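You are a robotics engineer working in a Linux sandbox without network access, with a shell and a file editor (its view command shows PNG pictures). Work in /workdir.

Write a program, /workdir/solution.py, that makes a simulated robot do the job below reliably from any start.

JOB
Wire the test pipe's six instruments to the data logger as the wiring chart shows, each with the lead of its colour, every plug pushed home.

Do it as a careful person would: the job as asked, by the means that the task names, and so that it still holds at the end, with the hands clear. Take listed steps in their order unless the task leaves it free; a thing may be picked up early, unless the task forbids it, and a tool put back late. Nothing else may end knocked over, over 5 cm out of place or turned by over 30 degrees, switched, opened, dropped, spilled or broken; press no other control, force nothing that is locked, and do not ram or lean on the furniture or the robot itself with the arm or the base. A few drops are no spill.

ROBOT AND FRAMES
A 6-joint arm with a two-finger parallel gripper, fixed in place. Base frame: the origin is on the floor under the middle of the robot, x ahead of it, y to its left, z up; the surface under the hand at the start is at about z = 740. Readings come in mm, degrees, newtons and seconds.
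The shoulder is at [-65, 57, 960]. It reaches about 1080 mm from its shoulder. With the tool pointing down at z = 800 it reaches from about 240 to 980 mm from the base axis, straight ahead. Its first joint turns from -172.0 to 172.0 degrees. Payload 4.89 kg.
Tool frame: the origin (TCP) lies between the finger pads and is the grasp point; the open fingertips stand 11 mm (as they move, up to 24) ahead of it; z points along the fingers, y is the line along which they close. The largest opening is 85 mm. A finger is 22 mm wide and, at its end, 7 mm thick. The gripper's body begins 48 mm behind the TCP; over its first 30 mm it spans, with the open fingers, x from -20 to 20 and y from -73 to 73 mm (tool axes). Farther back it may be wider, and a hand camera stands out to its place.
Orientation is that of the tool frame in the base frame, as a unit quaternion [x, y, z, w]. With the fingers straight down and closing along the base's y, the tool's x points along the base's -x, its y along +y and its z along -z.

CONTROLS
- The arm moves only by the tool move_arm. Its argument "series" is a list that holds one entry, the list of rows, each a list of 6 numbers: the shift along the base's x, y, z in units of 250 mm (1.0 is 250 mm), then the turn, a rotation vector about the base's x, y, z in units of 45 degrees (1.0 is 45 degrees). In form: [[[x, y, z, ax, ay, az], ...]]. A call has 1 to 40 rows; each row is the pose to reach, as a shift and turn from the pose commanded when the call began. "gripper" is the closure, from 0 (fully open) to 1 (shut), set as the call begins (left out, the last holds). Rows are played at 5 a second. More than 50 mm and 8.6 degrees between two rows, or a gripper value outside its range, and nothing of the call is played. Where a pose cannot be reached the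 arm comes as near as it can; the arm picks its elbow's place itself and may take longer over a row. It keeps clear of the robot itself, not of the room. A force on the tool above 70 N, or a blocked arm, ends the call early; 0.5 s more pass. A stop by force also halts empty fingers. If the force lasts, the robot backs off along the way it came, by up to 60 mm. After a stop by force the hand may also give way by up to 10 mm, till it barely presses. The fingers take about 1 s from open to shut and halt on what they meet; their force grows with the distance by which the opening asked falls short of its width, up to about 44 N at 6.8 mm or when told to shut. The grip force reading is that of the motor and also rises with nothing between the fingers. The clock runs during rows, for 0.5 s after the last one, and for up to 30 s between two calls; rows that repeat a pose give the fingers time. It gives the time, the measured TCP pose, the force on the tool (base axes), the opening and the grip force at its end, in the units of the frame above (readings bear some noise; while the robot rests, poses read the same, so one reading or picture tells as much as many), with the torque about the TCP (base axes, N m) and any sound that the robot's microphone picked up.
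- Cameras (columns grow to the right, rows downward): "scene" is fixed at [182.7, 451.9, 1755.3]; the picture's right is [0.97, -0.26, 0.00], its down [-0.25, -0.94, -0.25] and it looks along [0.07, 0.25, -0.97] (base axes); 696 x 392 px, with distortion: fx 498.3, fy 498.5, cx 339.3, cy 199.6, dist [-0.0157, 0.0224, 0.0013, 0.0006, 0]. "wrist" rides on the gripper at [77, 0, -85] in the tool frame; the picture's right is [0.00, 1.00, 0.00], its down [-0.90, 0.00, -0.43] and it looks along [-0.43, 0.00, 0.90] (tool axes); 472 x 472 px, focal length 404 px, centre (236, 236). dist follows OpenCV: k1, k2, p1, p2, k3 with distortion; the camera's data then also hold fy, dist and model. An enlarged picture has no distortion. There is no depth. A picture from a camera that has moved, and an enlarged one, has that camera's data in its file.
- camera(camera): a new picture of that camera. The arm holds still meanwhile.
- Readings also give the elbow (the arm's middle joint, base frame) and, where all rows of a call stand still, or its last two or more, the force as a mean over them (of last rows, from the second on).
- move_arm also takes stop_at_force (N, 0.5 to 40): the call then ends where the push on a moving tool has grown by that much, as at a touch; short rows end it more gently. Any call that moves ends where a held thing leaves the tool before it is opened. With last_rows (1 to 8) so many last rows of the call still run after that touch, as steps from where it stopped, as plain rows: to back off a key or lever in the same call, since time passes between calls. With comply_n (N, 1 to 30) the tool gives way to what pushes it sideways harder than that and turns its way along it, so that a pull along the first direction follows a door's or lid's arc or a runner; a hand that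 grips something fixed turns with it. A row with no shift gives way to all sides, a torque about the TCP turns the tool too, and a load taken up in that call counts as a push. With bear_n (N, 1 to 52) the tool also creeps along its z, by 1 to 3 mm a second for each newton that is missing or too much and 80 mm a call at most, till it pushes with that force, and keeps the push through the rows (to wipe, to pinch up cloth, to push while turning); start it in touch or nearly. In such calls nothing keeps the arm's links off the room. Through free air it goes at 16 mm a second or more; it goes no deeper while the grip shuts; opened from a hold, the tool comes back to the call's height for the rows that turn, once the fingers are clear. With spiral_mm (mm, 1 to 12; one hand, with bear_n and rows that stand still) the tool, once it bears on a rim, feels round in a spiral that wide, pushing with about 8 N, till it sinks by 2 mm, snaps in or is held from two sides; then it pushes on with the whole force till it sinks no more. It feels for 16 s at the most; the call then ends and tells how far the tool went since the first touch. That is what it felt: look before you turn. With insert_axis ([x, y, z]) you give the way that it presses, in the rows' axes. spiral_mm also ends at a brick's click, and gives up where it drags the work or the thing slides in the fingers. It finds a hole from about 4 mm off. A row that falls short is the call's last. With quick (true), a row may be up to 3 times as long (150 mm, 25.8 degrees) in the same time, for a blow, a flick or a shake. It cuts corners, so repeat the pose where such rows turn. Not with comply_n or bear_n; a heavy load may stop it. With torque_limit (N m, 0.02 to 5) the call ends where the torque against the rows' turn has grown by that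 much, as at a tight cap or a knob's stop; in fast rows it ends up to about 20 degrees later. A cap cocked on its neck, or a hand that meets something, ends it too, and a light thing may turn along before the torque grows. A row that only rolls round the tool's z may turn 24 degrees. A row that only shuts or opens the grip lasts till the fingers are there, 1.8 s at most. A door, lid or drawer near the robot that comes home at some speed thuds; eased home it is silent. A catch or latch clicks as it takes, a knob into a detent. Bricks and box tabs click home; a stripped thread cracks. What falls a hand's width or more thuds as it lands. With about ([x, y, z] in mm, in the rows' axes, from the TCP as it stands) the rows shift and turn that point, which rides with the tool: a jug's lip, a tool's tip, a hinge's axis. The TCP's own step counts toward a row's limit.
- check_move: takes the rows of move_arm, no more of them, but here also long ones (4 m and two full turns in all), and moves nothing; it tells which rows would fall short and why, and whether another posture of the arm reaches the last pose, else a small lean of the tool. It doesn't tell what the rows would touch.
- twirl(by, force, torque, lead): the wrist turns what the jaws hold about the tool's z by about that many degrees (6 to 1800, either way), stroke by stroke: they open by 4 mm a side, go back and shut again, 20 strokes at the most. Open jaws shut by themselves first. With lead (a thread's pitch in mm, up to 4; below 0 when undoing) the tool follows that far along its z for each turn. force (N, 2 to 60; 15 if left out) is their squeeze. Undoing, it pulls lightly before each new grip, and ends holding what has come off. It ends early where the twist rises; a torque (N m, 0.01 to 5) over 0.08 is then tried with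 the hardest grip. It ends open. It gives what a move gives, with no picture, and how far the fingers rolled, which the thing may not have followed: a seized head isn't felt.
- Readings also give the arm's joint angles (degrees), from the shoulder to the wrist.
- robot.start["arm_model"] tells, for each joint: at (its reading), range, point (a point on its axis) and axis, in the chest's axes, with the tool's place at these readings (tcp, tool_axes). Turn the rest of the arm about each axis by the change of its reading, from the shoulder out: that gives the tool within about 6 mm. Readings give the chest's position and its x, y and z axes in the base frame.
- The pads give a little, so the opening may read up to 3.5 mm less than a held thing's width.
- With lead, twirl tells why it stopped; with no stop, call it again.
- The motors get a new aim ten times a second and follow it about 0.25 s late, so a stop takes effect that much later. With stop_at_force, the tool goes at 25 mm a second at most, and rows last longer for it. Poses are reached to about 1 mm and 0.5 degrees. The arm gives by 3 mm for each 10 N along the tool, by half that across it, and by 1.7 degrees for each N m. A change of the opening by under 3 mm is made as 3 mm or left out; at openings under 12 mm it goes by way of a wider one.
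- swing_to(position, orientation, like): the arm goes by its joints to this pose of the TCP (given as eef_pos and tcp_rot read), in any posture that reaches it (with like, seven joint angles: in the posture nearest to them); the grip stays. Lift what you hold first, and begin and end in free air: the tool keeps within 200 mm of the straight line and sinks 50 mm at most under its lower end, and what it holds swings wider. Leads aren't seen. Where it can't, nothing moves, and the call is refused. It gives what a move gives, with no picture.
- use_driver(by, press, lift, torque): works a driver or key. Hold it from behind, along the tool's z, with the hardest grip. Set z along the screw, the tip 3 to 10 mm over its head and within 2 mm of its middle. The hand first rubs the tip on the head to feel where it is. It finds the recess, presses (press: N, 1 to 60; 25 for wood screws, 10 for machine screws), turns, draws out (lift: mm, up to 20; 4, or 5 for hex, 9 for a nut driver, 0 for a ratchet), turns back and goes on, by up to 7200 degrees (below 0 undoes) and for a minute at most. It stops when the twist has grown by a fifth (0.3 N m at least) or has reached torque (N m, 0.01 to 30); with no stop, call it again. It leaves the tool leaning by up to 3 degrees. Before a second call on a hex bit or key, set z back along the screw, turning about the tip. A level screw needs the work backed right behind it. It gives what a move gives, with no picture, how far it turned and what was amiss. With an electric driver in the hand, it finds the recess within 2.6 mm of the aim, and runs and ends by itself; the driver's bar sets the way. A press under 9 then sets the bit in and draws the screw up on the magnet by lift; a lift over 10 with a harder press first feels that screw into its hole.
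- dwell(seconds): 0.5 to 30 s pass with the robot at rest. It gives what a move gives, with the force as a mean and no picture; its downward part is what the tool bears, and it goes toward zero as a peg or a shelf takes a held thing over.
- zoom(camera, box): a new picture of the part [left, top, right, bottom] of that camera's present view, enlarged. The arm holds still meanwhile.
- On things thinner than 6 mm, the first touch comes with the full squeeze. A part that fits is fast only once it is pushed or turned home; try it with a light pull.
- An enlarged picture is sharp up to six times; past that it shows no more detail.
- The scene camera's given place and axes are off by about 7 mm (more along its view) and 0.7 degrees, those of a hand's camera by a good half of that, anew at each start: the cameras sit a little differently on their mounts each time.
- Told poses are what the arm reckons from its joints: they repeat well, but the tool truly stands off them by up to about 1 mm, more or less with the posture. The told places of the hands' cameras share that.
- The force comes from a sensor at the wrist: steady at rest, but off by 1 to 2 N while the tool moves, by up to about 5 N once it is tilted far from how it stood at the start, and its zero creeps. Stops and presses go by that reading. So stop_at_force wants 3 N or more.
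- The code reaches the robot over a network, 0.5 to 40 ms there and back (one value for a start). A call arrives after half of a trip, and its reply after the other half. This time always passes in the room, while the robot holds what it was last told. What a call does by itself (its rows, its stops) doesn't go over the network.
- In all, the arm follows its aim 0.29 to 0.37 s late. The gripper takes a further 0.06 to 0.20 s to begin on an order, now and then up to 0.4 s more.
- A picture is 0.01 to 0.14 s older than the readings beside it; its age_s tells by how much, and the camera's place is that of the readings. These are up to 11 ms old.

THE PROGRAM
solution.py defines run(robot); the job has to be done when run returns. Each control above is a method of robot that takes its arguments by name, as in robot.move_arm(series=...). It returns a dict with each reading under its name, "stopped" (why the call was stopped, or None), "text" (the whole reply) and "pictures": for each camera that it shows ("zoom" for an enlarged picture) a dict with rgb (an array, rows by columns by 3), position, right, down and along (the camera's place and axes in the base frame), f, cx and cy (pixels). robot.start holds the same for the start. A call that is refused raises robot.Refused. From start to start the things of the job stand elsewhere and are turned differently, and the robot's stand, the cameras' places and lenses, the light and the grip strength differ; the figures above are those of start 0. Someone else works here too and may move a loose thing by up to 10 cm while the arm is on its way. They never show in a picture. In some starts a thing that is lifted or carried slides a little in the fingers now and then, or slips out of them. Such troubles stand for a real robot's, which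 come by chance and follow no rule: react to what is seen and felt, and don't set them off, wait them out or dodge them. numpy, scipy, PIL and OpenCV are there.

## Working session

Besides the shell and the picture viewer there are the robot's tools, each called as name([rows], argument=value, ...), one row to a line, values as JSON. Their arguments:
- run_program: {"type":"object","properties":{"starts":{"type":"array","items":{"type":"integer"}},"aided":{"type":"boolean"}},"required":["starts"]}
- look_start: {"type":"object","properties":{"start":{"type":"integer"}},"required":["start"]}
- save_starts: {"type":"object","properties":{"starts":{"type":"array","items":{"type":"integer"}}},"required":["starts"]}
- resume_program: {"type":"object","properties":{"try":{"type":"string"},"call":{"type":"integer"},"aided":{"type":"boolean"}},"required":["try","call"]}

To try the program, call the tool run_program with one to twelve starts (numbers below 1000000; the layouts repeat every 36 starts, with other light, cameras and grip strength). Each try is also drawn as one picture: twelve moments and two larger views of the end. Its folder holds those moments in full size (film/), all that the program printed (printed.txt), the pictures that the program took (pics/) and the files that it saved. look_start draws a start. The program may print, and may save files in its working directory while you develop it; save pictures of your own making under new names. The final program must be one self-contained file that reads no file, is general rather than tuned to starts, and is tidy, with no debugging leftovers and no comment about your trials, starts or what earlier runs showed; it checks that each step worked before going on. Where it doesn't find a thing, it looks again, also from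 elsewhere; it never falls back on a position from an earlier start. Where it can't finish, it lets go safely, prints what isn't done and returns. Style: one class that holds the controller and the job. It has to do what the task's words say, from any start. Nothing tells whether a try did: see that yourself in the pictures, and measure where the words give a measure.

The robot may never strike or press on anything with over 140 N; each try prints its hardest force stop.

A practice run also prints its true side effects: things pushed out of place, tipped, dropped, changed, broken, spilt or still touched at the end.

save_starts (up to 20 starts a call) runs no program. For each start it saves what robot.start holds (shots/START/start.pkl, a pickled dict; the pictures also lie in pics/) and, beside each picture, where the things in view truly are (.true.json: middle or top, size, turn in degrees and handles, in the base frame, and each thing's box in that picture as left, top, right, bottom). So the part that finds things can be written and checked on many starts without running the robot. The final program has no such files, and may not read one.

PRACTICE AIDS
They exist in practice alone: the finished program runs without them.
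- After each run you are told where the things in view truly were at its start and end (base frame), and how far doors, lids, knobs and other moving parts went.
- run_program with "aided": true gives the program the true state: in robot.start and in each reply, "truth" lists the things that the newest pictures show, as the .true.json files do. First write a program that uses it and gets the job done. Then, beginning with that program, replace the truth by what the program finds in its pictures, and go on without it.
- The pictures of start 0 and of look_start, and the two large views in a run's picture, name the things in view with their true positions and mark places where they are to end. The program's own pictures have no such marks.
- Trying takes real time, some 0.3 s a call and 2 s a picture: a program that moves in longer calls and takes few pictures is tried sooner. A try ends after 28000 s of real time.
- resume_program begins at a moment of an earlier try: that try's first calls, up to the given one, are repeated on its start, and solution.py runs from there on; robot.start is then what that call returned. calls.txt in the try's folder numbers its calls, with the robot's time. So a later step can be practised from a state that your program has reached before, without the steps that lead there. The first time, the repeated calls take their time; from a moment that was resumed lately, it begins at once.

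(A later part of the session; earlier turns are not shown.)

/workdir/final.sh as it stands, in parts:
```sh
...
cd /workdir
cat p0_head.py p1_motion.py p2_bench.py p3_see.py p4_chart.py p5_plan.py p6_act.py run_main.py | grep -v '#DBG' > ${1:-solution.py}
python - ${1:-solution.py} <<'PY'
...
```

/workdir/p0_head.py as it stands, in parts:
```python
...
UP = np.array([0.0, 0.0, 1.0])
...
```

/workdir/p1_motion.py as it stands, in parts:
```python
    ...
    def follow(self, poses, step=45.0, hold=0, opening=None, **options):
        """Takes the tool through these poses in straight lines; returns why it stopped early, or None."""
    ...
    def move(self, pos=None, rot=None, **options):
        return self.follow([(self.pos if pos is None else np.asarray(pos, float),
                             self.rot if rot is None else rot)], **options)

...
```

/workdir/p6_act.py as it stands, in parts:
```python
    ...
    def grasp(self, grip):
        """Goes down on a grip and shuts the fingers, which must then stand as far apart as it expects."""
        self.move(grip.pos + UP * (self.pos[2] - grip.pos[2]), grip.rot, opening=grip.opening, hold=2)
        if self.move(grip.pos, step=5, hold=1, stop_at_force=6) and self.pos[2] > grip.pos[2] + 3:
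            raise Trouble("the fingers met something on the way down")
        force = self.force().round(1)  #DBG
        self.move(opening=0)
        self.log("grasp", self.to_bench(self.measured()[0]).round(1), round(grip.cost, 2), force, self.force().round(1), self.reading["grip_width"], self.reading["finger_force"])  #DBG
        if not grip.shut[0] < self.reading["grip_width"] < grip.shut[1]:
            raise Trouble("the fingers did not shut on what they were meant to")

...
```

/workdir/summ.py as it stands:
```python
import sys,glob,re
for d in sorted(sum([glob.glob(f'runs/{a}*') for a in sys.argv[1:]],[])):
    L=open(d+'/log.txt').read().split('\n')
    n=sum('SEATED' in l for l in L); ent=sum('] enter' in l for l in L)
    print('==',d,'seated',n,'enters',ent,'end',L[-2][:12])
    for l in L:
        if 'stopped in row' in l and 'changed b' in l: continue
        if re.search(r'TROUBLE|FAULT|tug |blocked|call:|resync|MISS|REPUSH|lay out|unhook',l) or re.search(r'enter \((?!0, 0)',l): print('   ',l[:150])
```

run_program(starts=[207,1035,1071,1107,1039,1075,1038,1074,1033,1069,1024,1014])

```text
start 207: the program ran to its end; ended at 1035 s after 645 calls; force stops 0; side effects: none; picture: runs/045_start207/film.png
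truly, at the start (base frame, mm): red lead middle [425.0, 526.0, 743.0]; red plug middle [536.0, 518.0, 746.0], turned -111.0 degrees; red plug middle [513.0, 459.0, 746.0], turned -111.0 degrees; yellow lead middle [492.0, 224.0, 744.0]; yellow plug middle [604.0, 224.0, 746.0], turned -106.0 degrees; yellow plug middle [587.0, 162.0, 746.0], turned -107.0 degrees; blue lead middle [466.0, 293.0, 744.0]; blue plug middle [570.0, 342.0, 746.0], turned -78.0 degrees; blue plug middle [573.0, 282.0, 746.0], turned -79.0 degrees; green lead middle [570.0, -103.0, 744.0]; green plug middle [684.0, -98.0, 747.0], turned -105.0 degrees; green plug middle [667.0, -160.0, 746.0], turned -105.0 degrees; orange lead middle [581.0, 234.0, 744.0]; orange plug middle [687.0, 263.0, 746.0], turned -92.0 degrees; orange plug middle [687.0, 200.0, 746.0], turned -92.0 degrees; white lead middle [566.0, -58.0, 744.0]
truly, at the end (base frame, mm): red lead middle [631.0, 415.0, 763.0]; red plug middle [730.0, 510.0, 789.0], turned -90.0 degrees; red plug middle [716.0, 310.0, 776.0], turned -90.0 degrees; yellow lead middle [627.0, 364.0, 764.0]; yellow plug middle [733.0, 450.0, 789.0], turned -90.0 degrees; yellow plug middle [718.0, 270.0, 776.0], turned -90.0 degrees; blue lead middle [631.0, 295.0, 762.0]; blue plug middle [732.0, 390.0, 789.0], turned -90.0 degrees; blue plug middle [717.0, 190.0, 776.0], turned -90.0 degrees; green lead middle [630.0, 127.0, 765.0]; green plug middle [717.0, 230.0, 776.0], turned -90.0 degrees; green plug middle [733.0, 30.0, 789.0], turned -90.0 degrees; orange lead middle [628.0, 56.0, 762.0]; orange plug middle [716.0, 150.0, 776.0], turned -90.0 degrees; orange plug middle [731.0, -30.0, 789.0], turned -90.0 degrees; white lead middle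 [630.0, 7.0, 765.0]
all six instruments are wired

start 1035: the program ran to its end; ended at 1036 s after 648 calls; force stops 0; side effects: none; picture: runs/045_start1035/film.png
truly, at the start (base frame, mm): red lead middle [425.0, 526.0, 743.0]; red plug middle [536.0, 518.0, 746.0], turned -111.0 degrees; red plug middle [513.0, 458.0, 746.0], turned -111.0 degrees; yellow lead middle [492.0, 223.0, 744.0]; yellow plug middle [605.0, 224.0, 746.0], turned -106.0 degrees; yellow plug middle [587.0, 162.0, 746.0], turned -107.0 degrees; blue lead middle [466.0, 293.0, 744.0]; blue plug middle [570.0, 341.0, 746.0], turned -78.0 degrees; blue plug middle [574.0, 282.0, 746.0], turned -79.0 degrees; green lead middle [570.0, -103.0, 744.0]; green plug middle [684.0, -98.0, 747.0], turned -105.0 degrees; green plug middle [667.0, -160.0, 746.0], turned -105.0 degrees; orange lead middle [581.0, 234.0, 744.0]; orange plug middle [687.0, 263.0, 746.0], turned -92.0 degrees; orange plug middle [687.0, 199.0, 746.0], turned -92.0 degrees; white lead middle [566.0, -58.0, 744.0]
truly, at the end (base frame, mm): red lead middle [631.0, 414.0, 763.0]; red plug middle [731.0, 510.0, 789.0], turned -90.0 degrees; red plug middle [716.0, 310.0, 776.0], turned -90.0 degrees; yellow lead middle [627.0, 364.0, 763.0]; yellow plug middle [733.0, 450.0, 789.0], turned -90.0 degrees; yellow plug middle [718.0, 270.0, 776.0], turned -90.0 degrees; blue lead middle [631.0, 295.0, 762.0]; blue plug middle [733.0, 390.0, 789.0], turned -90.0 degrees; blue plug middle [718.0, 190.0, 776.0], turned -90.0 degrees; green lead middle [630.0, 127.0, 765.0]; green plug middle [717.0, 230.0, 776.0], turned -90.0 degrees; green plug middle [733.0, 30.0, 789.0], turned -90.0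 degrees; orange lead middle [628.0, 56.0, 762.0]; orange plug middle [716.0, 150.0, 776.0], turned -90.0 degrees; orange plug middle [731.0, -30.0, 789.0], turned -90.0 degrees; white lead middle [630.0, 7.0, 765.0]
all six instruments are wired

start 1071: the program ran to its end; ended at 1049 s after 674 calls; force stops 0; side effects: none; picture: runs/045_start1071/film.png
truly, at the start (base frame, mm): red lead middle [425.0, 526.0, 743.0]; red plug middle [536.0, 518.0, 746.0], turned -111.0 degrees; red plug middle [513.0, 458.0, 746.0], turned -111.0 degrees; yellow lead middle [492.0, 223.0, 744.0]; yellow plug middle [605.0, 224.0, 746.0], turned -106.0 degrees; yellow plug middle [587.0, 162.0, 746.0], turned -107.0 degrees; blue lead middle [466.0, 293.0, 744.0]; blue plug middle [570.0, 341.0, 746.0], turned -78.0 degrees; blue plug middle [574.0, 282.0, 746.0], turned -79.0 degrees; green lead middle [570.0, -103.0, 744.0]; green plug middle [684.0, -98.0, 747.0], turned -105.0 degrees; green plug middle [667.0, -160.0, 746.0], turned -105.0 degrees; orange lead middle [581.0, 234.0, 744.0]; orange plug middle [687.0, 263.0, 746.0], turned -92.0 degrees; orange plug middle [687.0, 199.0, 746.0], turned -92.0 degrees; white lead middle [566.0, -58.0, 744.0]
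truly, at the end (base frame, mm): red lead middle [631.0, 414.0, 763.0]; red plug middle [731.0, 510.0, 789.0], turned -90.0 degrees; red plug middle [716.0, 310.0, 776.0], turned -90.0 degrees; yellow lead middle [627.0, 364.0, 764.0]; yellow plug middle [733.0, 450.0, 789.0], turned -90.0 degrees; yellow plug middle [718.0, 270.0, 776.0], turned -90.0 degrees; blue lead middle [631.0, 295.0, 762.0]; blue plug middle [732.0, 390.0, 789.0], turned -90.0 degrees; blue plug middle [718.0, 190.0, 776.0], turned -90.0 degrees; green lead middle [630.0, 127.0, 766.0]; green plug middle [717.0, 230.0, 776.0], turned -90.0 degrees; green plug middle [733.0, 30.0, 789.0], turned -90.0 degrees; orange lead middle [628.0, 56.0, 763.0]; orange plug middle [716.0, 150.0, 776.0], turned -90.0 degrees; orange plug middle [731.0, -30.0, 789.0], turned -90.0 degrees; white lead middle [630.0, 7.0, 765.0]
all six instruments are wired

start 1107: the program ran to its end; ended at 1045 s after 665 calls; force stops 0; side effects: none; picture: runs/045_start1107/film.png
truly, at the start (base frame, mm): red lead middle [425.0, 526.0, 743.0]; red plug middle [536.0, 518.0, 746.0], turned -111.0 degrees; red plug middle [513.0, 458.0, 746.0], turned -111.0 degrees; yellow lead middle [492.0, 223.0, 744.0]; yellow plug middle [605.0, 224.0, 746.0], turned -106.0 degrees; yellow plug middle [587.0, 162.0, 746.0], turned -107.0 degrees; blue lead middle [466.0, 293.0, 744.0]; blue plug middle [570.0, 341.0, 746.0], turned -78.0 degrees; blue plug middle [574.0, 282.0, 746.0], turned -79.0 degrees; green lead middle [570.0, -103.0, 744.0]; green plug middle [684.0, -98.0, 747.0], turned -105.0 degrees; green plug middle [667.0, -160.0, 746.0], turned -105.0 degrees; orange lead middle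 [581.0, 234.0, 744.0]; orange plug middle [687.0, 263.0, 746.0], turned -92.0 degrees; orange plug middle [687.0, 199.0, 746.0], turned -92.0 degrees; white lead middle [566.0, -58.0, 744.0]
truly, at the end (base frame, mm): red lead middle [631.0, 414.0, 763.0]; red plug middle [731.0, 510.0, 789.0], turned -90.0 degrees; red plug middle [716.0, 310.0, 776.0], turned -90.0 degrees; yellow lead middle [627.0, 364.0, 764.0]; yellow plug middle [733.0, 450.0, 789.0], turned -90.0 degrees; yellow plug middle [718.0, 270.0, 776.0], turned -90.0 degrees; blue lead middle [631.0, 295.0, 762.0]; blue plug middle [733.0, 390.0, 789.0], turned -90.0 degrees; blue plug middle [717.0, 190.0, 776.0], turned -90.0 degrees; green lead middle [630.0, 127.0, 766.0]; green plug middle [717.0, 230.0, 776.0], turned -90.0 degrees; green plug middle [733.0, 30.0, 789.0], turned -90.0 degrees; orange lead middle [628.0, 56.0, 762.0]; orange plug middle [716.0, 150.0, 776.0], turned -90.0 degrees; orange plug middle [731.0, -30.0, 789.0], turned -90.0 degrees; white lead middle [630.0, 7.0, 765.0]
all six instruments are wired

start 1039: the program ran to its end; ended at 1036 s after 636 calls; force stops 0; side effects: none; picture: runs/045_start1039/film.png
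truly, at the start (base frame, mm): red lead middle [584.0, 696.0, 743.0]; red plug middle [696.0, 697.0, 746.0], turned -106.0 degrees; red plug middle [678.0, 636.0, 746.0], turned -106.0 degrees; yellow lead middle [568.0, 434.0, 743.0]; yellow plug middle [680.0, 420.0, 746.0], turned -114.0 degrees; yellow plug middle [654.0, 362.0, 746.0], turned -114.0 degrees; blue lead middle [461.0, 447.0, 743.0]; blue plug middle [563.0, 496.0, 746.0], turned -81.0 degrees; blue plug middle [572.0, 433.0, 747.0], turned -81.0 degrees; green lead middle [577.0, 22.0, 743.0]; green plug middle [689.0, 31.0, 746.0], turned -102.0 degrees; green plug middle [676.0, -31.0, 746.0], turned -102.0 degrees; orange lead middle [545.0, 248.0, 743.0]; orange plug middle [640.0, 304.0, 746.0], turned -76.0 degrees; orange plug middle [656.0, 242.0, 746.0], turned -76.0 degrees; white lead middle [575.0, 104.0, 743.0]
truly, at the end (base frame, mm): red lead middle [631.0, 514.0, 763.0]; red plug middle [730.0, 610.0, 789.0], turned -90.0 degrees; red plug middle [716.0, 410.0, 776.0], turned -90.0 degrees; yellow lead middle [627.0, 463.0, 764.0]; yellow plug middle [733.0, 550.0, 789.0], turned -90.0 degrees; yellow plug middle [718.0, 370.0, 776.0], turned -90.0 degrees; blue lead middle [631.0, 395.0, 764.0]; blue plug middle [732.0, 490.0, 789.0], turned -90.0 degrees; blue plug middle [717.0, 290.0, 776.0], turned -90.0 degrees; green lead middle [630.0, 226.0, 764.0]; green plug middle [717.0, 330.0, 776.0], turned -90.0 degrees; green plug middle [732.0, 130.0, 789.0], turned -90.0 degrees; orange lead middle [628.0, 156.0, 762.0]; orange plug middle [716.0, 250.0, 776.0], turned -90.0 degrees; orange plug middle [731.0, 70.0, 789.0], turned -90.0 degrees; white lead middle [630.0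, 107.0, 765.0]
setback: the yellow cord is not where it was seen
all six instruments are wired

start 1075: the program ran to its end; ended at 1001 s after 636 calls; force stops 0; side effects: none; picture: runs/045_start1075/film.png
truly, at the start (base frame, mm): red lead middle [585.0, 696.0, 743.0]; red plug middle [696.0, 697.0, 746.0], turned -106.0 degrees; red plug middle [678.0, 635.0, 746.0], turned -106.0 degrees; yellow lead middle [568.0, 434.0, 743.0]; yellow plug middle [680.0, 420.0, 746.0], turned -114.0 degrees; yellow plug middle [655.0, 361.0, 746.0], turned -114.0 degrees; blue lead middle [461.0, 447.0, 743.0]; blue plug middle [563.0, 496.0, 746.0], turned -81.0 degrees; blue plug middle [572.0, 433.0, 747.0], turned -81.0 degrees; green lead middle [577.0, 22.0, 743.0]; green plug middle [689.0, 31.0, 746.0], turned -102.0 degrees; green plug middle [676.0, -32.0, 746.0], turned -102.0 degrees; orange lead middle [545.0, 247.0, 743.0]; orange plug middle [641.0, 304.0, 746.0], turned -76.0 degrees; orange plug middle [656.0, 241.0, 746.0], turned -76.0 degrees; white lead middle [575.0, 104.0, 743.0]
truly, at the end (base frame, mm): red lead middle [631.0, 514.0, 763.0]; red plug middle [731.0, 610.0, 789.0], turned -90.0 degrees; red plug middle [716.0, 410.0, 776.0], turned -90.0 degrees; yellow lead middle [627.0, 464.0, 764.0]; yellow plug middle [733.0, 550.0, 789.0], turned -90.0 degrees; yellow plug middle [718.0, 370.0, 776.0], turned -90.0 degrees; blue lead middle [631.0, 394.0, 764.0]; blue plug middle [732.0, 490.0, 789.0], turned -90.0 degrees; blue plug middle [717.0, 290.0, 776.0], turned -90.0 degrees; green lead middle [630.0, 227.0, 763.0]; green plug middle [718.0, 330.0, 776.0], turned -90.0 degrees; green plug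 middle [733.0, 130.0, 789.0], turned -90.0 degrees; orange lead middle [628.0, 156.0, 762.0]; orange plug middle [716.0, 250.0, 776.0], turned -90.0 degrees; orange plug middle [731.0, 70.0, 789.0], turned -90.0 degrees; white lead middle [630.0, 106.0, 765.0]
all six instruments are wired

start 1038: the program ran to its end; ended at 1114 s after 691 calls; force stops 0; side effects: none; picture: runs/045_start1038/film.png
truly, at the start (base frame, mm): red lead middle [111.0, 741.0, 744.0]; red plug middle [121.0, 847.0, 746.0], turned -20.0 degrees; red plug middle [180.0, 832.0, 746.0], turned -26.0 degrees; yellow lead middle [278.0, 646.0, 743.0]; yellow plug middle [360.0, 724.0, 746.0], turned -63.0 degrees; yellow plug middle [389.0, 666.0, 746.0], turned -63.0 degrees; blue lead middle [172.0, 695.0, 743.0]; blue plug middle [249.0, 777.0, 746.0], turned -59.0 degrees; blue plug middle [281.0, 721.0, 746.0], turned -60.0 degrees; green lead middle [614.0, 332.0, 743.0]; green plug middle [622.0, 444.0, 746.0], turned -21.0 degrees; green plug middle [682.0, 422.0, 746.0], turned -21.0 degrees; orange lead middle [367.0, 477.0, 744.0]; orange plug middle [408.0, 581.0, 746.0], turned -35.0 degrees; orange plug middle [454.0, 543.0, 747.0], turned -36.0 degrees; white lead middle [395.0, 451.0, 744.0]
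truly, at the end (base frame, mm): red lead middle [259.0, 774.0, 763.0]; red plug middle [262.0, 913.0, 790.0], turned -45.0 degrees; red plug middle [393.0, 761.0, 776.0], turned -45.0 degrees; yellow lead middle [293.0, 737.0, 762.0]; yellow plug middle [306.0, 872.0, 789.0], turned -45.0 degrees; yellow plug middle [423.0, 734.0, 776.0], turned -45.0 degrees; blue lead middle [344.0, 689.0, 763.0]; blue plug middle [348.0, 829.0, 789.0], turned -45.0 degrees; blue plug middle [479.0, 677.0, 776.0], turned -45.0 degrees; green lead middle [462.0, 571.0, 762.0]; green plug middle [451.0, 705.0, 776.0], turned -45.0 degrees; green plug middle [603.0, 574.0, 789.0], turned -45.0 degrees; orange lead middle [511.0, 518.0, 764.0]; orange plug middle [506.0, 647.0, 776.0], turned -45.0 degrees; orange plug middle [644.0, 531.0, 789.0], turned -45.0 degrees; white lead middle [551.0, 485.0, 765.0]
all six instruments are wired

start 1074: the program ran to its end; ended at 1261 s after 817 calls; force stops 0; side effects: none; picture: runs/045_start1074/film.png
truly, at the start (base frame, mm): red lead middle [111.0, 741.0, 744.0]; red plug middle [121.0, 847.0, 746.0], turned -20.0 degrees; red plug middle [180.0, 832.0, 746.0], turned -26.0 degrees; yellow lead middle [278.0, 646.0, 743.0]; yellow plug middle [360.0, 724.0, 746.0], turned -63.0 degrees; yellow plug middle [389.0, 666.0, 746.0], turned -63.0 degrees; blue lead middle [172.0, 695.0, 743.0]; blue plug middle [249.0, 777.0, 746.0], turned -59.0 degrees; blue plug middle [281.0, 721.0, 746.0], turned -60.0 degrees; green lead middle [614.0, 332.0, 743.0]; green plug middle [622.0, 444.0, 746.0], turned -21.0 degrees; green plug middle [682.0, 422.0, 746.0], turned -21.0 degrees; orange lead middle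 [367.0, 477.0, 744.0]; orange plug middle [408.0, 581.0, 746.0], turned -35.0 degrees; orange plug middle [454.0, 543.0, 747.0], turned -36.0 degrees; white lead middle [395.0, 451.0, 744.0]
truly, at the end (base frame, mm): red lead middle [259.0, 774.0, 764.0]; red plug middle [262.0, 913.0, 790.0], turned -45.0 degrees; red plug middle [393.0, 761.0, 776.0], turned -45.0 degrees; yellow lead middle [292.0, 737.0, 762.0]; yellow plug middle [306.0, 872.0, 789.0], turned -45.0 degrees; yellow plug middle [423.0, 734.0, 776.0], turned -45.0 degrees; blue lead middle [344.0, 689.0, 763.0]; blue plug middle [348.0, 829.0, 789.0], turned -45.0 degrees; blue plug middle [479.0, 677.0, 776.0], turned -45.0 degrees; green lead middle [463.0, 571.0, 762.0]; green plug middle [451.0, 705.0, 776.0], turned -45.0 degrees; green plug middle [603.0, 575.0, 789.0], turned -45.0 degrees; orange lead middle [511.0, 518.0, 764.0]; orange plug middle [506.0, 648.0, 776.0], turned -45.0 degrees; orange plug middle [644.0, 531.0, 789.0], turned -45.0 degrees; white lead middle [552.0, 485.0, 766.0]
setback: the white plug does not go into outlet temperature
setback: the white plug does not go into port 6
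all six instruments are wired

start 1033: the program ran to its end; ended at 1034 s after 662 calls; force stops 0; side effects: none; picture: runs/045_start1033/film.png
truly, at the start (base frame, mm): red lead middle [596.0, 555.0, 743.0]; red plug middle [698.0, 598.0, 746.0], turned -84.0 degrees; red plug middle [705.0, 534.0, 746.0], turned -84.0 degrees; yellow lead middle [517.0, 299.0, 743.0]; yellow plug middle [624.0, 336.0, 746.0], turned -87.0 degrees; yellow plug middle [627.0, 272.0, 746.0], turned -87.0 degrees; blue lead middle [549.0, 408.0, 743.0]; blue plug middle [655.0, 445.0, 746.0], turned -88.0 degrees; blue plug middle [658.0, 381.0, 746.0], turned -88.0 degrees; green lead middle [605.0, -100.0, 743.0]; green plug middle [680.0, -16.0, 746.0], turned -58.0 degrees; green plug middle [714.0, -70.0, 746.0], turned -58.0 degrees; orange lead middle [500.0, 183.0, 743.0]; orange plug middle [603.0, 230.0, 746.0], turned -79.0 degrees; orange plug middle [605.0, 171.0, 746.0], turned -79.0 degrees; white lead middle [469.0, 65.0, 762.0]
truly, at the end (base frame, mm): red lead middle [631.0, 465.0, 763.0]; red plug middle [730.0, 560.0, 789.0], turned -90.0 degrees; red plug middle [716.0, 360.0, 776.0], turned -90.0 degrees; yellow lead middle [627.0, 415.0, 764.0]; yellow plug middle [733.0, 500.0, 789.0], turned -90.0 degrees; yellow plug middle [718.0, 320.0, 776.0], turned -90.0 degrees; blue lead middle [631.0, 344.0, 763.0]; blue plug middle [732.0, 440.0, 789.0], turned -90.0 degrees; blue plug middle [717.0, 240.0, 776.0], turned -90.0 degrees; green lead middle [631.0, 176.0, 763.0]; green plug middle [717.0, 280.0, 776.0], turned -90.0 degrees; green plug middle [732.0, 80.0, 789.0], turned -90.0 degrees; orange lead middle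 [628.0, 105.0, 762.0]; orange plug middle [716.0, 200.0, 776.0], turned -90.0 degrees; orange plug middle [731.0, 20.0, 789.0], turned -90.0 degrees; white lead middle [630.0, 56.0, 767.0]
setback: the white cord is not where it was seen
setback: the fingers did not shut on what they were meant to
all six instruments are wired

start 1069: the program ran to its end; ended at 1055 s after 682 calls; force stops 0; side effects: none; picture: runs/045_start1069/film.png
truly, at the start (base frame, mm): red lead middle [596.0, 555.0, 743.0]; red plug middle [699.0, 598.0, 746.0], turned -84.0 degrees; red plug middle [705.0, 534.0, 746.0], turned -84.0 degrees; yellow lead middle [517.0, 299.0, 743.0]; yellow plug middle [624.0, 336.0, 746.0], turned -87.0 degrees; yellow plug middle [627.0, 272.0, 746.0], turned -87.0 degrees; blue lead middle [549.0, 408.0, 743.0]; blue plug middle [655.0, 445.0, 746.0], turned -88.0 degrees; blue plug middle [658.0, 381.0, 746.0], turned -88.0 degrees; green lead middle [605.0, -100.0, 743.0]; green plug middle [680.0, -16.0, 746.0], turned -58.0 degrees; green plug middle [714.0, -71.0, 746.0], turned -58.0 degrees; orange lead middle [500.0, 182.0, 743.0]; orange plug middle [603.0, 230.0, 746.0], turned -79.0 degrees; orange plug middle [605.0, 171.0, 746.0], turned -79.0 degrees; white lead middle [469.0, 65.0, 762.0]
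truly, at the end (base frame, mm): red lead middle [631.0, 465.0, 762.0]; red plug middle [731.0, 560.0, 789.0], turned -90.0 degrees; red plug middle [716.0, 360.0, 776.0], turned -90.0 degrees; yellow lead middle [627.0, 414.0, 763.0]; yellow plug middle [733.0, 500.0, 789.0], turned -90.0 degrees; yellow plug middle [718.0, 320.0, 776.0], turned -90.0 degrees; blue lead middle [631.0, 344.0, 763.0]; blue plug middle [732.0, 440.0, 789.0], turned -90.0 degrees; blue plug middle [717.0, 240.0, 776.0], turned -90.0 degrees; green lead middle [630.0, 177.0, 762.0]; green plug middle [717.0, 280.0, 776.0], turned -90.0 degrees; green plug middle [732.0, 80.0, 788.0], turned -90.0 degrees; orange lead middle [628.0, 105.0, 762.0]; orange plug middle [716.0, 200.0, 776.0], turned -90.0 degrees; orange plug middle [731.0, 20.0, 789.0], turned -91.0 degrees; white lead middle [630.0, 55.0, 766.0]
setback: the white cord is not where it was seen
setback: the fingers did not shut on what they were meant to
all six instruments are wired

start 1024: the program ran to its end; ended at 1040 s after 648 calls; force stops 0; side effects: none; picture: runs/045_start1024/film.png
truly, at the start (base frame, mm): red lead middle [140.0, 740.0, 743.0]; red plug middle [120.0, 849.0, 746.0], turned -6.0 degrees; red plug middle [184.0, 842.0, 746.0], turned -6.0 degrees; yellow lead middle [286.0, 541.0, 744.0]; yellow plug middle [299.0, 657.0, 746.0], turned -19.0 degrees; yellow plug middle [353.0, 627.0, 746.0], turned -19.0 degrees; blue lead middle [230.0, 660.0, 743.0]; blue plug middle [253.0, 770.0, 746.0], turned -29.0 degrees; blue plug middle [310.0, 740.0, 746.0], turned -29.0 degrees; green lead middle [509.0, 317.0, 743.0]; green plug middle [602.0, 381.0, 746.0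], turned -72.0 degrees; green plug middle [622.0, 320.0, 746.0], turned -72.0 degrees; orange lead middle [323.0, 511.0, 764.0]; orange plug middle [409.0, 562.0, 750.0], turned -149.0 degrees; orange plug middle [435.0, 503.0, 746.0], turned 105.0 degrees; white lead middle [418.0, 385.0, 743.0]
truly, at the end (base frame, mm): red lead middle [224.0, 739.0, 763.0]; red plug middle [227.0, 877.0, 790.0], turned -45.0 degrees; red plug middle [358.0, 725.0, 776.0], turned -45.0 degrees; yellow lead middle [263.0, 718.0, 773.0]; yellow plug middle [271.0, 836.0, 789.0], turned 135.0 degrees; yellow plug middle [387.0, 699.0, 776.0], turned 135.0 degrees; blue lead middle [308.0, 654.0, 764.0]; blue plug middle [313.0, 794.0, 789.0], turned -45.0 degrees; blue plug middle [444.0, 642.0, 776.0], turned -45.0 degrees; green lead middle [428.0, 535.0, 762.0]; green plug middle [416.0, 670.0, 776.0], turned -45.0 degrees; green plug middle [567.0, 539.0, 789.0], turned -45.0 degrees; orange lead middle [486.0, 497.0, 767.0]; orange plug middle [471.0, 612.0, 776.0], turned 135.0 degrees; orange plug middle [608.0, 495.0, 788.0], turned 134.0 degrees; white lead middle [511.0, 450.0, 769.0]
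all six instruments are wired

start 1014: the program ran to its end; ended at 1031 s after 659 calls; force stops 1, the hardest at 70 N; side effects: none; picture: runs/045_start1014/film.png
truly, at the start (base frame, mm): red lead middle [531.0, 629.0, 743.0]; red plug middle [641.0, 647.0, 746.0], turned -97.0 degrees; red plug middle [633.0, 584.0, 746.0], turned -97.0 degrees; yellow lead middle [497.0, 315.0, 745.0]; yellow plug middle [595.0, 386.0, 746.0], turned -69.0 degrees; yellow plug middle [595.0, 327.0, 746.0], turned -57.0 degrees; blue lead middle [538.0, 469.0, 743.0]; blue plug middle [644.0, 509.0, 746.0], turned -86.0 degrees; blue plug middle [648.0, 445.0, 746.0], turned -86.0 degrees; green lead middle [601.0, 1.0, 743.0]; green plug middle [711.0, -21.0, 746.0], turned -118.0 degrees; green plug middle [682.0, -78.0, 746.0], turned -118.0 degrees; orange lead middle [568.0, 249.0, 744.0]; orange plug middle [677.0, 269.0, 746.0], turned -94.0 degrees; orange plug middle [671.0, 206.0, 746.0], turned -97.0 degrees; white lead middle [480.0, 112.0, 743.0]
truly, at the end (base frame, mm): red lead middle [631.0, 514.0, 763.0]; red plug middle [731.0, 610.0, 789.0], turned -90.0 degrees; red plug middle [716.0, 410.0, 776.0], turned -90.0 degrees; yellow lead middle [628.0, 464.0, 762.0]; yellow plug middle [733.0, 550.0, 789.0], turned -90.0 degrees; yellow plug middle [718.0, 370.0, 775.0], turned -90.0 degrees; blue lead middle [631.0, 394.0, 763.0]; blue plug middle [733.0, 490.0, 789.0], turned -90.0 degrees; blue plug middle [718.0, 290.0, 776.0], turned -90.0 degrees; green lead middle [630.0, 228.0, 765.0]; green plug middle [718.0, 330.0, 776.0], turned -90.0 degrees; green plug middle [733.0, 130.0, 789.0], turned -90.0 degrees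; orange lead middle [628.0, 156.0, 763.0]; orange plug middle [716.0, 250.0, 776.0], turned -90.0 degrees; orange plug middle [731.0, 70.0, 789.0], turned -90.0 degrees; white lead middle [631.0, 106.0, 762.0]
all six instruments are wired
```

```bash
cd /workdir && grep -n "call:" runs/045_start1014/log.txt | cut -c1-250; echo; grep -v -E "held|jut|push|enter|seat |options|places" runs/045_start1014/log.txt | cut -c1-200 | head -90
```

```text
13:[74 v15]   call: stopped in row 16: the force on the tool changed b None [-0.8 -0.5  1. ]
16:[100 v20]   call: stopped in row 17: the force on the tool passed it None [-1.5  0.   0.5]
21:[135 v24]   call: stopped in row 17: the force on the tool changed b None [-0.9  0.1  0.2]
30:[212 v32]   call: stopped in row 17: the force on the tool changed b None [-1.4 -0.6  1.4]
35:[248 v36]   call: stopped in row 17: the force on the tool changed b None [-0.9  0.   1.3]
91:[517 v68]   call: stopped in row 17: the force on the tool changed b None [-0.7 -0.3  1.3]

[5 v1] bench [718. 298.] 0.88 [727. 317.   0.]
[8 v2] bench [718. 298.] 0.91 [727. 302.   0.]
[13 v3] gauge 6 0.04 [727.9 310.1 740.4] [-0.01 -1.61  0.79  0.07  0.04  0.08]
[16 v4] gauge 3 0.11 [728.9 308.6 740.4] [-0.27 -0.7   1.61  0.16 -0.21  0.04]
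[21 v5] gauge 4 0.11 [730.5 308.6 740.5] [-0.32 -0.42  2.84  0.05 -0.18  0.02]
[24 v6] gauge 6 0.1 [730.1 309.1 739.9] [-1.12 -1.61  2.82 -0.05  0.09  0.02]
[27 v7] gauge 4 0.11 [729.9 309.3 739.7] [-1.13 -1.87  2.93 -0.04  0.12  0.05]
[30 v8] gauge 3 0.18 [730.  309.5 738.8] [-0.46 -1.46  3.64  0.2   0.02  0.18]
[34 v9] chart 0.33
[54 v14] inspect orange [ 41.3 -53.2   7.4] [85.8  1.7 -2.2] 1.0 1.0
[54 v14] unhook orange yellow [  38. -231.    3.] 43 178 193 47 0.0
[60 v14] grasp [ 41.  -52.7  26.2] 0.0 [-0.1 -0.2  0.7] [-0.2 -0.3  0.7] 12.8 26.8
[74 v15]   call: stopped in row 16: the force on the tool changed b None [-0.8 -0.5  1. ]
[88 v19] draw white 0.0 [ 227. -317.    2.] -66 196
[100 v20]   call: stopped in row 17: the force on the tool passed it None [-1.5  0.   0.5]
[101 v20] grasp [ 226.4 -315.1   25.6] 0.4 [-1.5  0.   0.5] [-1.  -0.3  0.4] 3.5 26.4
[106 v20] drawn [ 195. -408.   41.] [-0.5 -0.1 -0.2] 3.5
[122 v23] draw yellow 0.0 [  13. -298.    2.] -72 -50
[135 v24]   call: stopped in row 17: the force on the tool changed b None [-0.9  0.1  0.2]
[136 v24] grasp [  11.7 -296.5   25.3] 0.4 [-0.9  0.1  0.2] [-0.8 -0.4  0.1] 3.5 26.6
[142 v24] drawn [ -50. -411.   41.] [ 0.2 -0.1 -0.1] 3.5
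[159 v27] draw red 0.0 [-327. -272.    2.] 78 -318
[173 v28] grasp [-326.9 -268.4   25.1] 0.4 [-1.5 -0.4  4.3] [-1.2 -0.   4.8] 3.5 26.6
[180 v28] drawn [-318. -411.   41.] [-1.2 -0.2  0.3] 3.2
[198 v31] draw blue 0.0 [-154. -263.    2.] -89 -177
[212 v32]   call: stopped in row 17: the force on the tool changed b None [-1.4 -0.6  1.4]
[213 v32] grasp [-154.2 -261.4   25.3] 0.4 [-1.4 -0.6  1.4] [-1.  -0.5  0.8] 3.5 26.7
[220 v32] drawn [-177. -411.   41.] [-0.1  0.  -0.2] 3.5
[236 v35] draw green 0.0 [ 278. -196.    2.] 66 311
[248 v36]   call: stopped in row 17: the force on the tool changed b None [-0.9  0.   1.3]
[250 v36] grasp [ 279.1 -192.7   25.4] 0.4 [-0.9  0.   1.3] [-0.8 -0.2  1.2] 3.5 26.5
[259 v36] drawn [ 311. -384.   41.] [-0.3 -0.2 -0.1] 3.2
[286 v41] inspect red [-276.1 -236.3    6.9] [87.3  0.3  0.2] 1.0 1.0
[292 v41] grasp [-276.9 -239.8   26.3] 0.02 [-0.9  0.   1.1] [-0.8  0.2  1.1] 12.8 26.3
[319 v42] SEATED red port 1 False
[346 v48] inspect red [-329.8 -228.5    6.8] [1.753e+02 1.000e-01 1.200e+00] 1.0 1.0
[353 v48] grasp [-326.1 -228.5   27.2] 0.02 [-0.4  0.2  0.2] [-0.3  0.2  0.3] 12.8 27.1
[376 v49] SEATED red inlet pressure False
[402 v55] inspect white [ 220.3 -235.3    6.2] [96.4 -0.4 -0.5] 0.96 0.96
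[408 v55] grasp [ 220.6 -239.2   26.6] 0.02 [-0.8  0.   0.4] [-0.9 -0.   0.3] 12.8 26.1
[432 v56] SEATED white outlet temperature False
[459 v62] inspect white [ 130.5 -219.2    5.7] [-176.7    0.3    0.7] 0.91 0.91
[466 v62] grasp [ 134.5 -219.3   26.5] 0.02 [-0.7  0.5  0.6] [-1.   0.4  1.1] 12.8 26.4
[490 v63] SEATED white port 6 False
[506 v67] draw orange 0.25 [  43. -250.    2.] -40 46
[517 v68]   call: stopped in row 17: the force on the tool changed b None [-0.7 -0.3  1.3]
[518 v68] grasp [  41.3 -248.1   25.4] 0.4 [-0.7 -0.3  1.3] [-0.4 -0.1  1.2] 3.5 26.8
[526 v68] drawn [  46. -411.   41.] [-0.2  0.2  0. ] 3.2
[550 v73] inspect yellow [ -79.5 -240.2    6. ] [80.6 -0.4  0.6] 1.0 1.0
[556 v73] grasp [ -80.3 -244.5   27. ] 0.02 [-0.9  0.9  0.5] [-1.   0.8  0.8] 13.1 26.5
[583 v74] SEATED yellow inlet temperature False
[610 v80] inspect yellow [ -28.2 -292.7    8. ] [-35.5   6.4  -1.8] 1.0 0.87
[617 v80] grasp [ -28.9 -291.3   29. ] 0.24 [-0.4  0.   0.7] [-0.4 -0.4  1.5] 13.1 26.4
[643 v81] SEATED yellow port 2 False
[670 v87] inspect orange [ 102.5 -256.2    6.8] [62.1  1.3 -0.5] 1.0 1.0
[676 v87] grasp [ 100.1 -259.7   26.8] 0.02 [-0.9  0.3  1.3] [-0.9  0.3  1.3] 12.8 27.2
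[702 v88] SEATED orange outlet pressure False
[730 v94] inspect orange [  12.4 -190.9    7.3] [-173.7    1.7    0.7] 0.98 0.93
[737 v94] grasp [  16.7 -190.7   26.5] 0.02 [-0.4  0.2  0.5] [-0.2  0.   0.5] 13.1 26.9
[759 v95] SEATED orange port 5 False
[784 v101] inspect blue [-113.3 -216.     6.6] [75.   0.7 -0.5] 1.0 1.0
[791 v101] grasp [-114.9 -219.8   27.9] 0.02 [-0.3  0.4  0.8] [-0.6  0.3  0.8] 14.7 26.9
[816 v102] SEATED blue port 4 False
[844 v108] inspect blue [-199.6 -186.6    7.3] [176.    1.7   1. ] 1.0 1.0
[850 v108] grasp [-196.3 -186.2   27. ] 0.02 [-0.4  0.8  0.6] [-0.4  0.5  0.6] 14.7 26.8
[872 v109] SEATED blue reference meter False
[896 v115] inspect green [ 269.9 -195.9    6.4] [93.6  1.7 -0.8] 0.97 0.98
[903 v115] grasp [ 268.1 -206.7   26.5] 0.19 [-0.6  0.4  0.4] [-0.6  0.4  0.5] 14.7 27.2
[932 v116] SEATED green port 3 False
[958 v122] inspect green [ 214.8 -184.7    6. ] [-0.9  1.2 -0.5] 0.99 0.99
[965 v122] grasp [ 210.7 -184.9   26.9] 0.02 [-1.2 -0.1  1.2] [-1.  -0.3  1.3] 14.7 27.2
[987 v123] SEATED green test meter False
[1031 v136] END []
```

```bash
cd /workdir && cat p1_motion.py
```

```text
    # ---------------------------------------------------------------- geometry

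    @staticmethod
    def turn(axis, degrees):
        return Rotation.from_rotvec(np.radians(degrees) * np.asarray(axis, float)).as_matrix()

    def to_base(self, points):
        return self.origin + np.asarray(points, float) @ self.axes.T

    def to_bench(self, points):
        return (np.asarray(points, float) - self.origin) @ self.axes

    def set_bench(self, x, y, z, heading):
        self.origin, self.axes = np.array([x, y, z], float), self.turn(UP, heading - 90)

    def attitude(self, yaw=0.0, pitch=0.0):
        """Tool orientation: yaw to the left of facing the sockets, fingers pitched forward from straight down."""
        fingers_down = np.array([[0.0, -1, 0], [-1, 0, 0], [0, 0, -1]])
        return self.axes @ self.turn(UP, yaw) @ self.turn([1, 0, 0], pitch) @ fingers_down

    def arm_shape(self, pos, rot):
        """At this tool pose: the span from shoulder to wrist, the upper arm's rise and the first joint's angle."""
        wrist = pos - WRIST_BEHIND_TCP * rot[:, 2] - self.arm_base
        outward = np.sqrt(max(wrist[0] ** 2 + wrist[1] ** 2 - WRIST_ASIDE ** 2, 0.0))
        lean = np.arctan2(rot[:2, 2] @ wrist[:2] / np.linalg.norm(wrist[:2]), -rot[2, 2])
        ahead, up = outward - WRIST_LINK * np.cos(lean), wrist[2] - WRIST_LINK * np.sin(lean)
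        span = np.hypot(ahead, up)
        bend = np.arccos(np.clip((UPPER_ARM ** 2 + span ** 2 - FOREARM ** 2) / (2 * UPPER_ARM * span), -1, 1))
        swivel = np.arctan2(wrist[1], wrist[0]) - np.arctan2(WRIST_ASIDE, outward)
        return span, np.degrees(np.arctan2(up, ahead) + bend), np.degrees(swivel)

    def stretch(self, pos, rot):
        """How far the arm is from fully stretched at this tool pose (below 0: out of comfortable reach)."""
        return GREATEST_SPAN - self.arm_shape(pos, rot)[0]

    def cramped(self, pos, rot):
        """Whether the arm would fold up against the robot's body at this tool pose."""
        span, rise, swivel = self.arm_shape(pos, rot)
        return span < LEAST_SPAN or rise > np.interp(swivel, *STEEPEST_RISE)

    def yaw_of(self, direction):
        x, y, _ = direction @ self.axes
        return np.degrees(np.arctan2(-x, y))

    def shoulder_yaw(self, pos, rot):
        outward = pos - WRIST_BEHIND_TCP * rot[:, 2] - self.arm_base
        return self.yaw_of(outward) - np.degrees(np.arcsin(min(WRIST_ASIDE / np.hypot(*outward[:2]), 1)))

    def tool_yaw(self, pos, rot):
        """The tool's yaw, counted the way round in which the arm's last joint gets there."""
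        shoulder = self.shoulder_yaw(pos, rot)
        return shoulder + (self.yaw_of(-rot[:, 0]) - shoulder + 180) % 360 - 180

    def allowed(self, pos, rot):
        """This orientation, turned as far as needed to keep the arm's last joint off its ends."""
        roll = self.tool_yaw(pos, rot) - self.shoulder_yaw(pos, rot)
        return self.turn(UP, np.clip(roll, -WRIST_ROLL, WRIST_ROLL) - roll) @ rot

    def roomy(self, pos, rot):
        """This position, moved toward or away from the robot till the arm is neither stretched nor cramped."""
        outward = (pos - WRIST_BEHIND_TCP * rot[:, 2] - self.arm_base) * [1, 1, 0]
        outward = outward / np.linalg.norm(outward)
        for distance in np.arange(0, 400, 3):
            for place in (pos + distance * outward, pos - distance * outward):
                if self.stretch(place, rot) >= 0 and not self.cramped(place, rot):
                    return place
        return pos

    def within_reach(self, pos, rot):
        """The nearest pose to this one at which the arm is neither stretched, cramped nor twisted too far."""
        pos = self.roomy(pos, rot)
        return pos, self.allowed(pos, rot)

    # ---------------------------------------------------------------- motion

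    def note(self, reading):
        self.reading = reading
        self.sounds += str(reading.get("heard") or "")
        if reading["stopped"] or reading.get("heard") not in (None, "snap"): self.log("  call:", str(reading["stopped"])[:50], reading.get("heard"), self.force().round(1))  #DBG

    def measured(self):
        return np.array(self.reading["eef_pos"], float), Rotation.from_quat(self.reading["tcp_rot"]).as_matrix()

    def force(self):
        return np.array(self.reading.get("mean force", self.reading["contact_force"]), float)

    def waypoints(self, poses, step):
        """Straight lines from the tool's pose through these poses, cut into steps."""
        rows, pos, rot = [], self.pos, self.rot
        for to_pos, to_rot in poses:
            spin = self.tool_yaw(to_pos, to_rot) - self.tool_yaw(pos, rot)
            tilt = Rotation.from_matrix(self.turn(UP, -spin) @ to_rot @ rot.T).as_rotvec(degrees=True)
            turning = abs(spin) + np.linalg.norm(tilt)
            count = int(np.ceil(max(np.linalg.norm(to_pos - pos) / step, turning / 8, 1) - 1e-6))
            rows += [(pos + (to_pos - pos) * share, self.turn(UP, spin * share) @ self.turn(tilt, share) @ rot)
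                     for share in np.arange(1, count + 1) / count]
            pos, rot = to_pos, to_rot
        return rows

    def follow(self, poses, step=45.0, hold=0, opening=None, **options):
        """Takes the tool through these poses in straight lines; returns why it stopped early, or None."""
        rows = self.waypoints(poses, step)
        rows += rows[-1:] * hold
        if opening is not None:
            self.opening = float(np.clip(opening, 0, FULL_OPENING))
            options["gripper"] = 1 - self.opening / FULL_OPENING
        for first in range(0, len(rows), 21):
            part = rows[first:first + 21]
            series = [[*((p - self.pos) / 250).tolist(),
                       *(Rotation.from_matrix(r @ self.rot.T).as_rotvec(degrees=True) / 45).tolist()] for p, r in part]
            self.note(self.robot.move_arm(series=[series], **options))
            pos, rot = self.measured()
            if self.reading["stopped"]:
                self.pos, self.rot = pos, rot
                return self.reading["stopped"]
            self.pos, self.rot = np.array(part[-1][0], float), part[-1][1]
            if np.linalg.norm(pos - self.pos) > 8 and np.linalg.norm(self.force()) < 5:
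                self.log("  resync", (pos - self.pos).round(1), [l for l in self.reading["text"].split("\n") if "short" in l])  #DBG
                aim = self.pos
                self.settle()
                if np.linalg.norm(self.pos - aim) > 8:
                    return "it fell short"
        return None

    def settle(self):
        """Waits till the arm rests in free air, and counts further moves from where it then stands."""
        for _ in range(5):
            before = self.measured()[0]
            self.note(self.robot.dwell(seconds=0.5))
            if np.linalg.norm(self.measured()[0] - before) < 0.5:
                break
        self.pos, self.rot = self.measured()

    def move(self, pos=None, rot=None, **options):
        return self.follow([(self.pos if pos is None else np.asarray(pos, float),
                             self.rot if rot is None else rot)], **options)

    def travel(self, pos, rot, height, **options):
        """Goes to a pose with the TCP at least this high over the table while it crosses."""
        level = self.origin[2] + height
        start, end = self.pos.copy(), np.array(pos, float)
        start[2], end[2] = max(start[2], level), max(end[2], level)
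        poses = [(start, self.rot)] if start[2] > self.pos[2] + 1 else []
        poses.append((end, rot))
        if end[2] > pos[2] + 1:
            poses.append((np.array(pos, float), rot))
        way = [(self.roomy(pos, rot), rot) for pos, rot in self.waypoints(poses, 42)]
        stopped = self.follow(way, **options)
        if stopped:
            self.withdraw()
            raise Trouble(f"the arm was held up ({stopped})")

    def withdraw(self):
        """Raises the hand and takes the arm back to the posture that it began in."""
        start = self.robot.start
        self.move(np.r_[self.pos[:2], max(self.pos[2], TABLE_Z + 220)])
        try:
            self.note(self.robot.swing_to(position=list(start["eef_pos"]), orientation=list(start["tcp_rot"]),
                                          like=list(start["joint angles"])))
        except self.robot.Refused as refusal:
            print(f"the arm stays where it is: {refusal}")
        self.settle()

    def look_from(self, place, yaw=0.0, pitch=0.0, opening=FULL_OPENING):
        self.travel(*self.within_reach(self.to_base(place), self.attitude(yaw, pitch)), 115, opening=opening)
        self.settle()
        return self.picture()

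    # ---------------------------------------------------------------- pictures

    @staticmethod
    def view_of(picture):
        axes = np.array([picture[key] for key in ("right", "down", "along")], float).T
        return {"rgb": picture["rgb"].astype(np.float32), "pos": np.array(picture["position"], float), "axes": axes,
                "f": np.array([picture["f"], picture.get("fy", picture["f"])]),
                "centre": np.array([picture["cx"], picture["cy"]]), "dist": picture.get("dist")}

    @staticmethod
    def remounted(view, mount):
        return {**view, "pos": view["pos"] + view["axes"] @ mount[:3],
                "axes": view["axes"] @ Rotation.from_rotvec(mount[3:], degrees=True).as_matrix()}

    def picture(self, box=None):
        """A view of the hand's camera, enlarged to the box if there is one, with the mount's error taken out."""
        if box is None:
            picture = self.robot.camera(camera="wrist")["pictures"]["wrist"]
        else:
            picture = self.robot.zoom(camera="wrist", box=[int(v) for v in box])["pictures"]["zoom"]
        view = {**self.remounted(self.view_of(picture), self.mount), "told": self.view_of(picture),
                "tool": self.measured(), "opening": self.reading["grip_width"]}
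        self.keep(view)  #DBG
        return view

    @staticmethod
    def project(view, points):
        local = (np.asarray(points, float) - view["pos"]) @ view["axes"]
        xy = local[..., :2] / np.maximum(local[..., 2:], 1.0)
        if view["dist"] is not None:
            r2 = np.minimum((xy ** 2).sum(-1, keepdims=True), 2.0)
            xy = xy * (1 + view["dist"][0] * r2 + view["dist"][1] * r2 ** 2)
        return xy * view["f"] + view["centre"] - 0.5

    def sample(self, view, image, points, outside=np.nan):
        uv = self.project(view, points).astype(np.float32)
        return cv2.remap(image, uv[..., 0], uv[..., 1], cv2.INTER_LINEAR, borderValue=(outside,) * 3)

    def unhidden(self, view):
        """1 where the picture shows the room, 0 where it may show the fingers."""
        mask = np.ones(view["rgb"].shape[:2], np.float32)
        if "tool" in view:
            pos, rot = view["tool"]
            half = view["opening"] / 2
            tip = FINGER_REACH + 2 - 12.5 * (view["opening"] / FULL_OPENING) ** 3
            for side in (-1, 1):
                corners = [(x, side * y, z) for x in (-13, 13) for y, z in
                           ((half - 1.5, tip), (half + 10, tip), (half + 32, tip - 38), (half - 1.5, tip - 45),
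                            (max(half - 14, 0), tip - 70), (half + 50, tip - 70))]
                outline = self.project(view, pos + np.array(corners) @ rot.T)
                cv2.fillConvexPoly(mask, cv2.convexHull(outline.round().astype(np.int32)), 0)
        return mask
```

```bash
cd /workdir && grep -l "passed" runs/*/log.txt; grep -h -B1 -A1 "passed" runs/0[34]*/log.txt | cut -c1-160; python summ.py 045_ | cut -c1-220
```

```text
runs/008_start22/log.txt
runs/024_start34/log.txt
runs/027_start34/log.txt
runs/045_start1014/log.txt
[88 v19] draw white 0.0 [ 227. -317.    2.] -66 196
[100 v20]   call: stopped in row 17: the force on the tool passed it None [-1.5  0.   0.5]
[101 v20] grasp [ 226.4 -315.1   25.6] 0.4 [-1.5  0.   0.5] [-1.  -0.3  0.4] 3.5 26.4
== runs/045_start1014 seated 12 enters 12 end [1031 v136] 
    [54 v14] unhook orange yellow [  38. -231.    3.] 43 178 193 47 0.0
    [100 v20]   call: stopped in row 17: the force on the tool passed it None [-1.5  0.   0.5]
== runs/045_start1024 seated 12 enters 12 end [1040 v136] 
    [57 v14] unhook orange yellow [  21. -205.    3.] 54 116 101 53 0.0
== runs/045_start1033 seated 12 enters 12 end [1034 v137] 
    [50 v13] TROUBLE the white cord is not where it was seen
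    [263 v37] TROUBLE the fingers did not shut on what they were meant to
== runs/045_start1035 seated 12 enters 12 end [1036 v139] 
    [54 v14] unhook green white [ 297. -230.    2.] 23 183 138 35 0.0
    [290 v43] unhook yellow blue [ -22. -302.    2.] 40 184 199 44 0.0
== runs/045_start1038 seated 12 enters 14 end [1114 v144] 
    [57 v14] unhook orange white [ 108. -295.    2.] -33 171 171 -37 0.0
    [795 v101] blocked inf
== runs/045_start1039 seated 12 enters 12 end [1036 v133] 
    [598 v75] TROUBLE the yellow cord is not where it was seen
== runs/045_start1069 seated 12 enters 14 end [1055 v139] 
    [48 v13] TROUBLE the white cord is not where it was seen
    [266 v37] TROUBLE the fingers did not shut on what they were meant to
== runs/045_start1071 seated 12 enters 14 end [1049 v141] 
    [54 v14] unhook green white [ 297. -229.    2.] 23 182 137 35 0.0
    [294 v43] unhook yellow blue [ -22. -300.    2.] 40 183 198 42 0.0
== runs/045_start1074 seated 12 enters 20 end [1261 v168] 
    [56 v14] unhook orange white [ 106. -295.    2.] -32 171 171 -39 0.0
    [768 v101] blocked inf
    [868 v112] TROUBLE (held) the white plug does not go into outlet temperature
    [878 v113] TROUBLE the white plug does not go into outlet temperature
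    [1050 v134] TROUBLE (held) the white plug does not go into port 6
    [1061 v135] TROUBLE the white plug does not go into port 6
== runs/045_start1075 seated 12 enters 12 end [1001 v129] 
== runs/045_start1107 seated 12 enters 12 end [1045 v139] 
    [53 v14] unhook green white [ 295. -230.    2.] 23 183 138 34 0.0
    [290 v43] unhook yellow blue [ -39. -301.    2.] 33 180 195 32 0.0
== runs/045_start207 seated 12 enters 12 end [1035 v139] 
    [53 v14] unhook green white [ 297. -231.    2.] 23 183 138 35 0.0
    [287 v43] unhook yellow blue [ -22. -299.    2.] 39 184 199 40 0.0
```

```bash
cd /workdir && python - <<'E'
import re
s=open('p6_act.py').read()
s=s.replace('''        if self.move(grip.pos, step=5, hold=1, stop_at_force=6) and self.pos[2] > grip.pos[2] + 3:
''','''        descent = [(grip.pos + height * UP, grip.rot) for height in (5, 4, 3, 2, 1, 0)]
        if self.follow(descent, step=5, hold=1, stop_at_force=6) and self.pos[2] > grip.pos[2] + 3:
''')
s=s.replace('''"""Goes down on a grip and shuts the fingers, which must then stand as far apart as it expects."""''','''"""Goes down on a grip, slowly at the last, and shuts the fingers, which must stop as far apart as expected."""''')
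open('p6_act.py','w').write(s)
E
sed -n '/v98\]/,/v140\]/p' runs/045_start1074/log.txt | grep -v places | cut -c1-170
```

```text
(no output)
```

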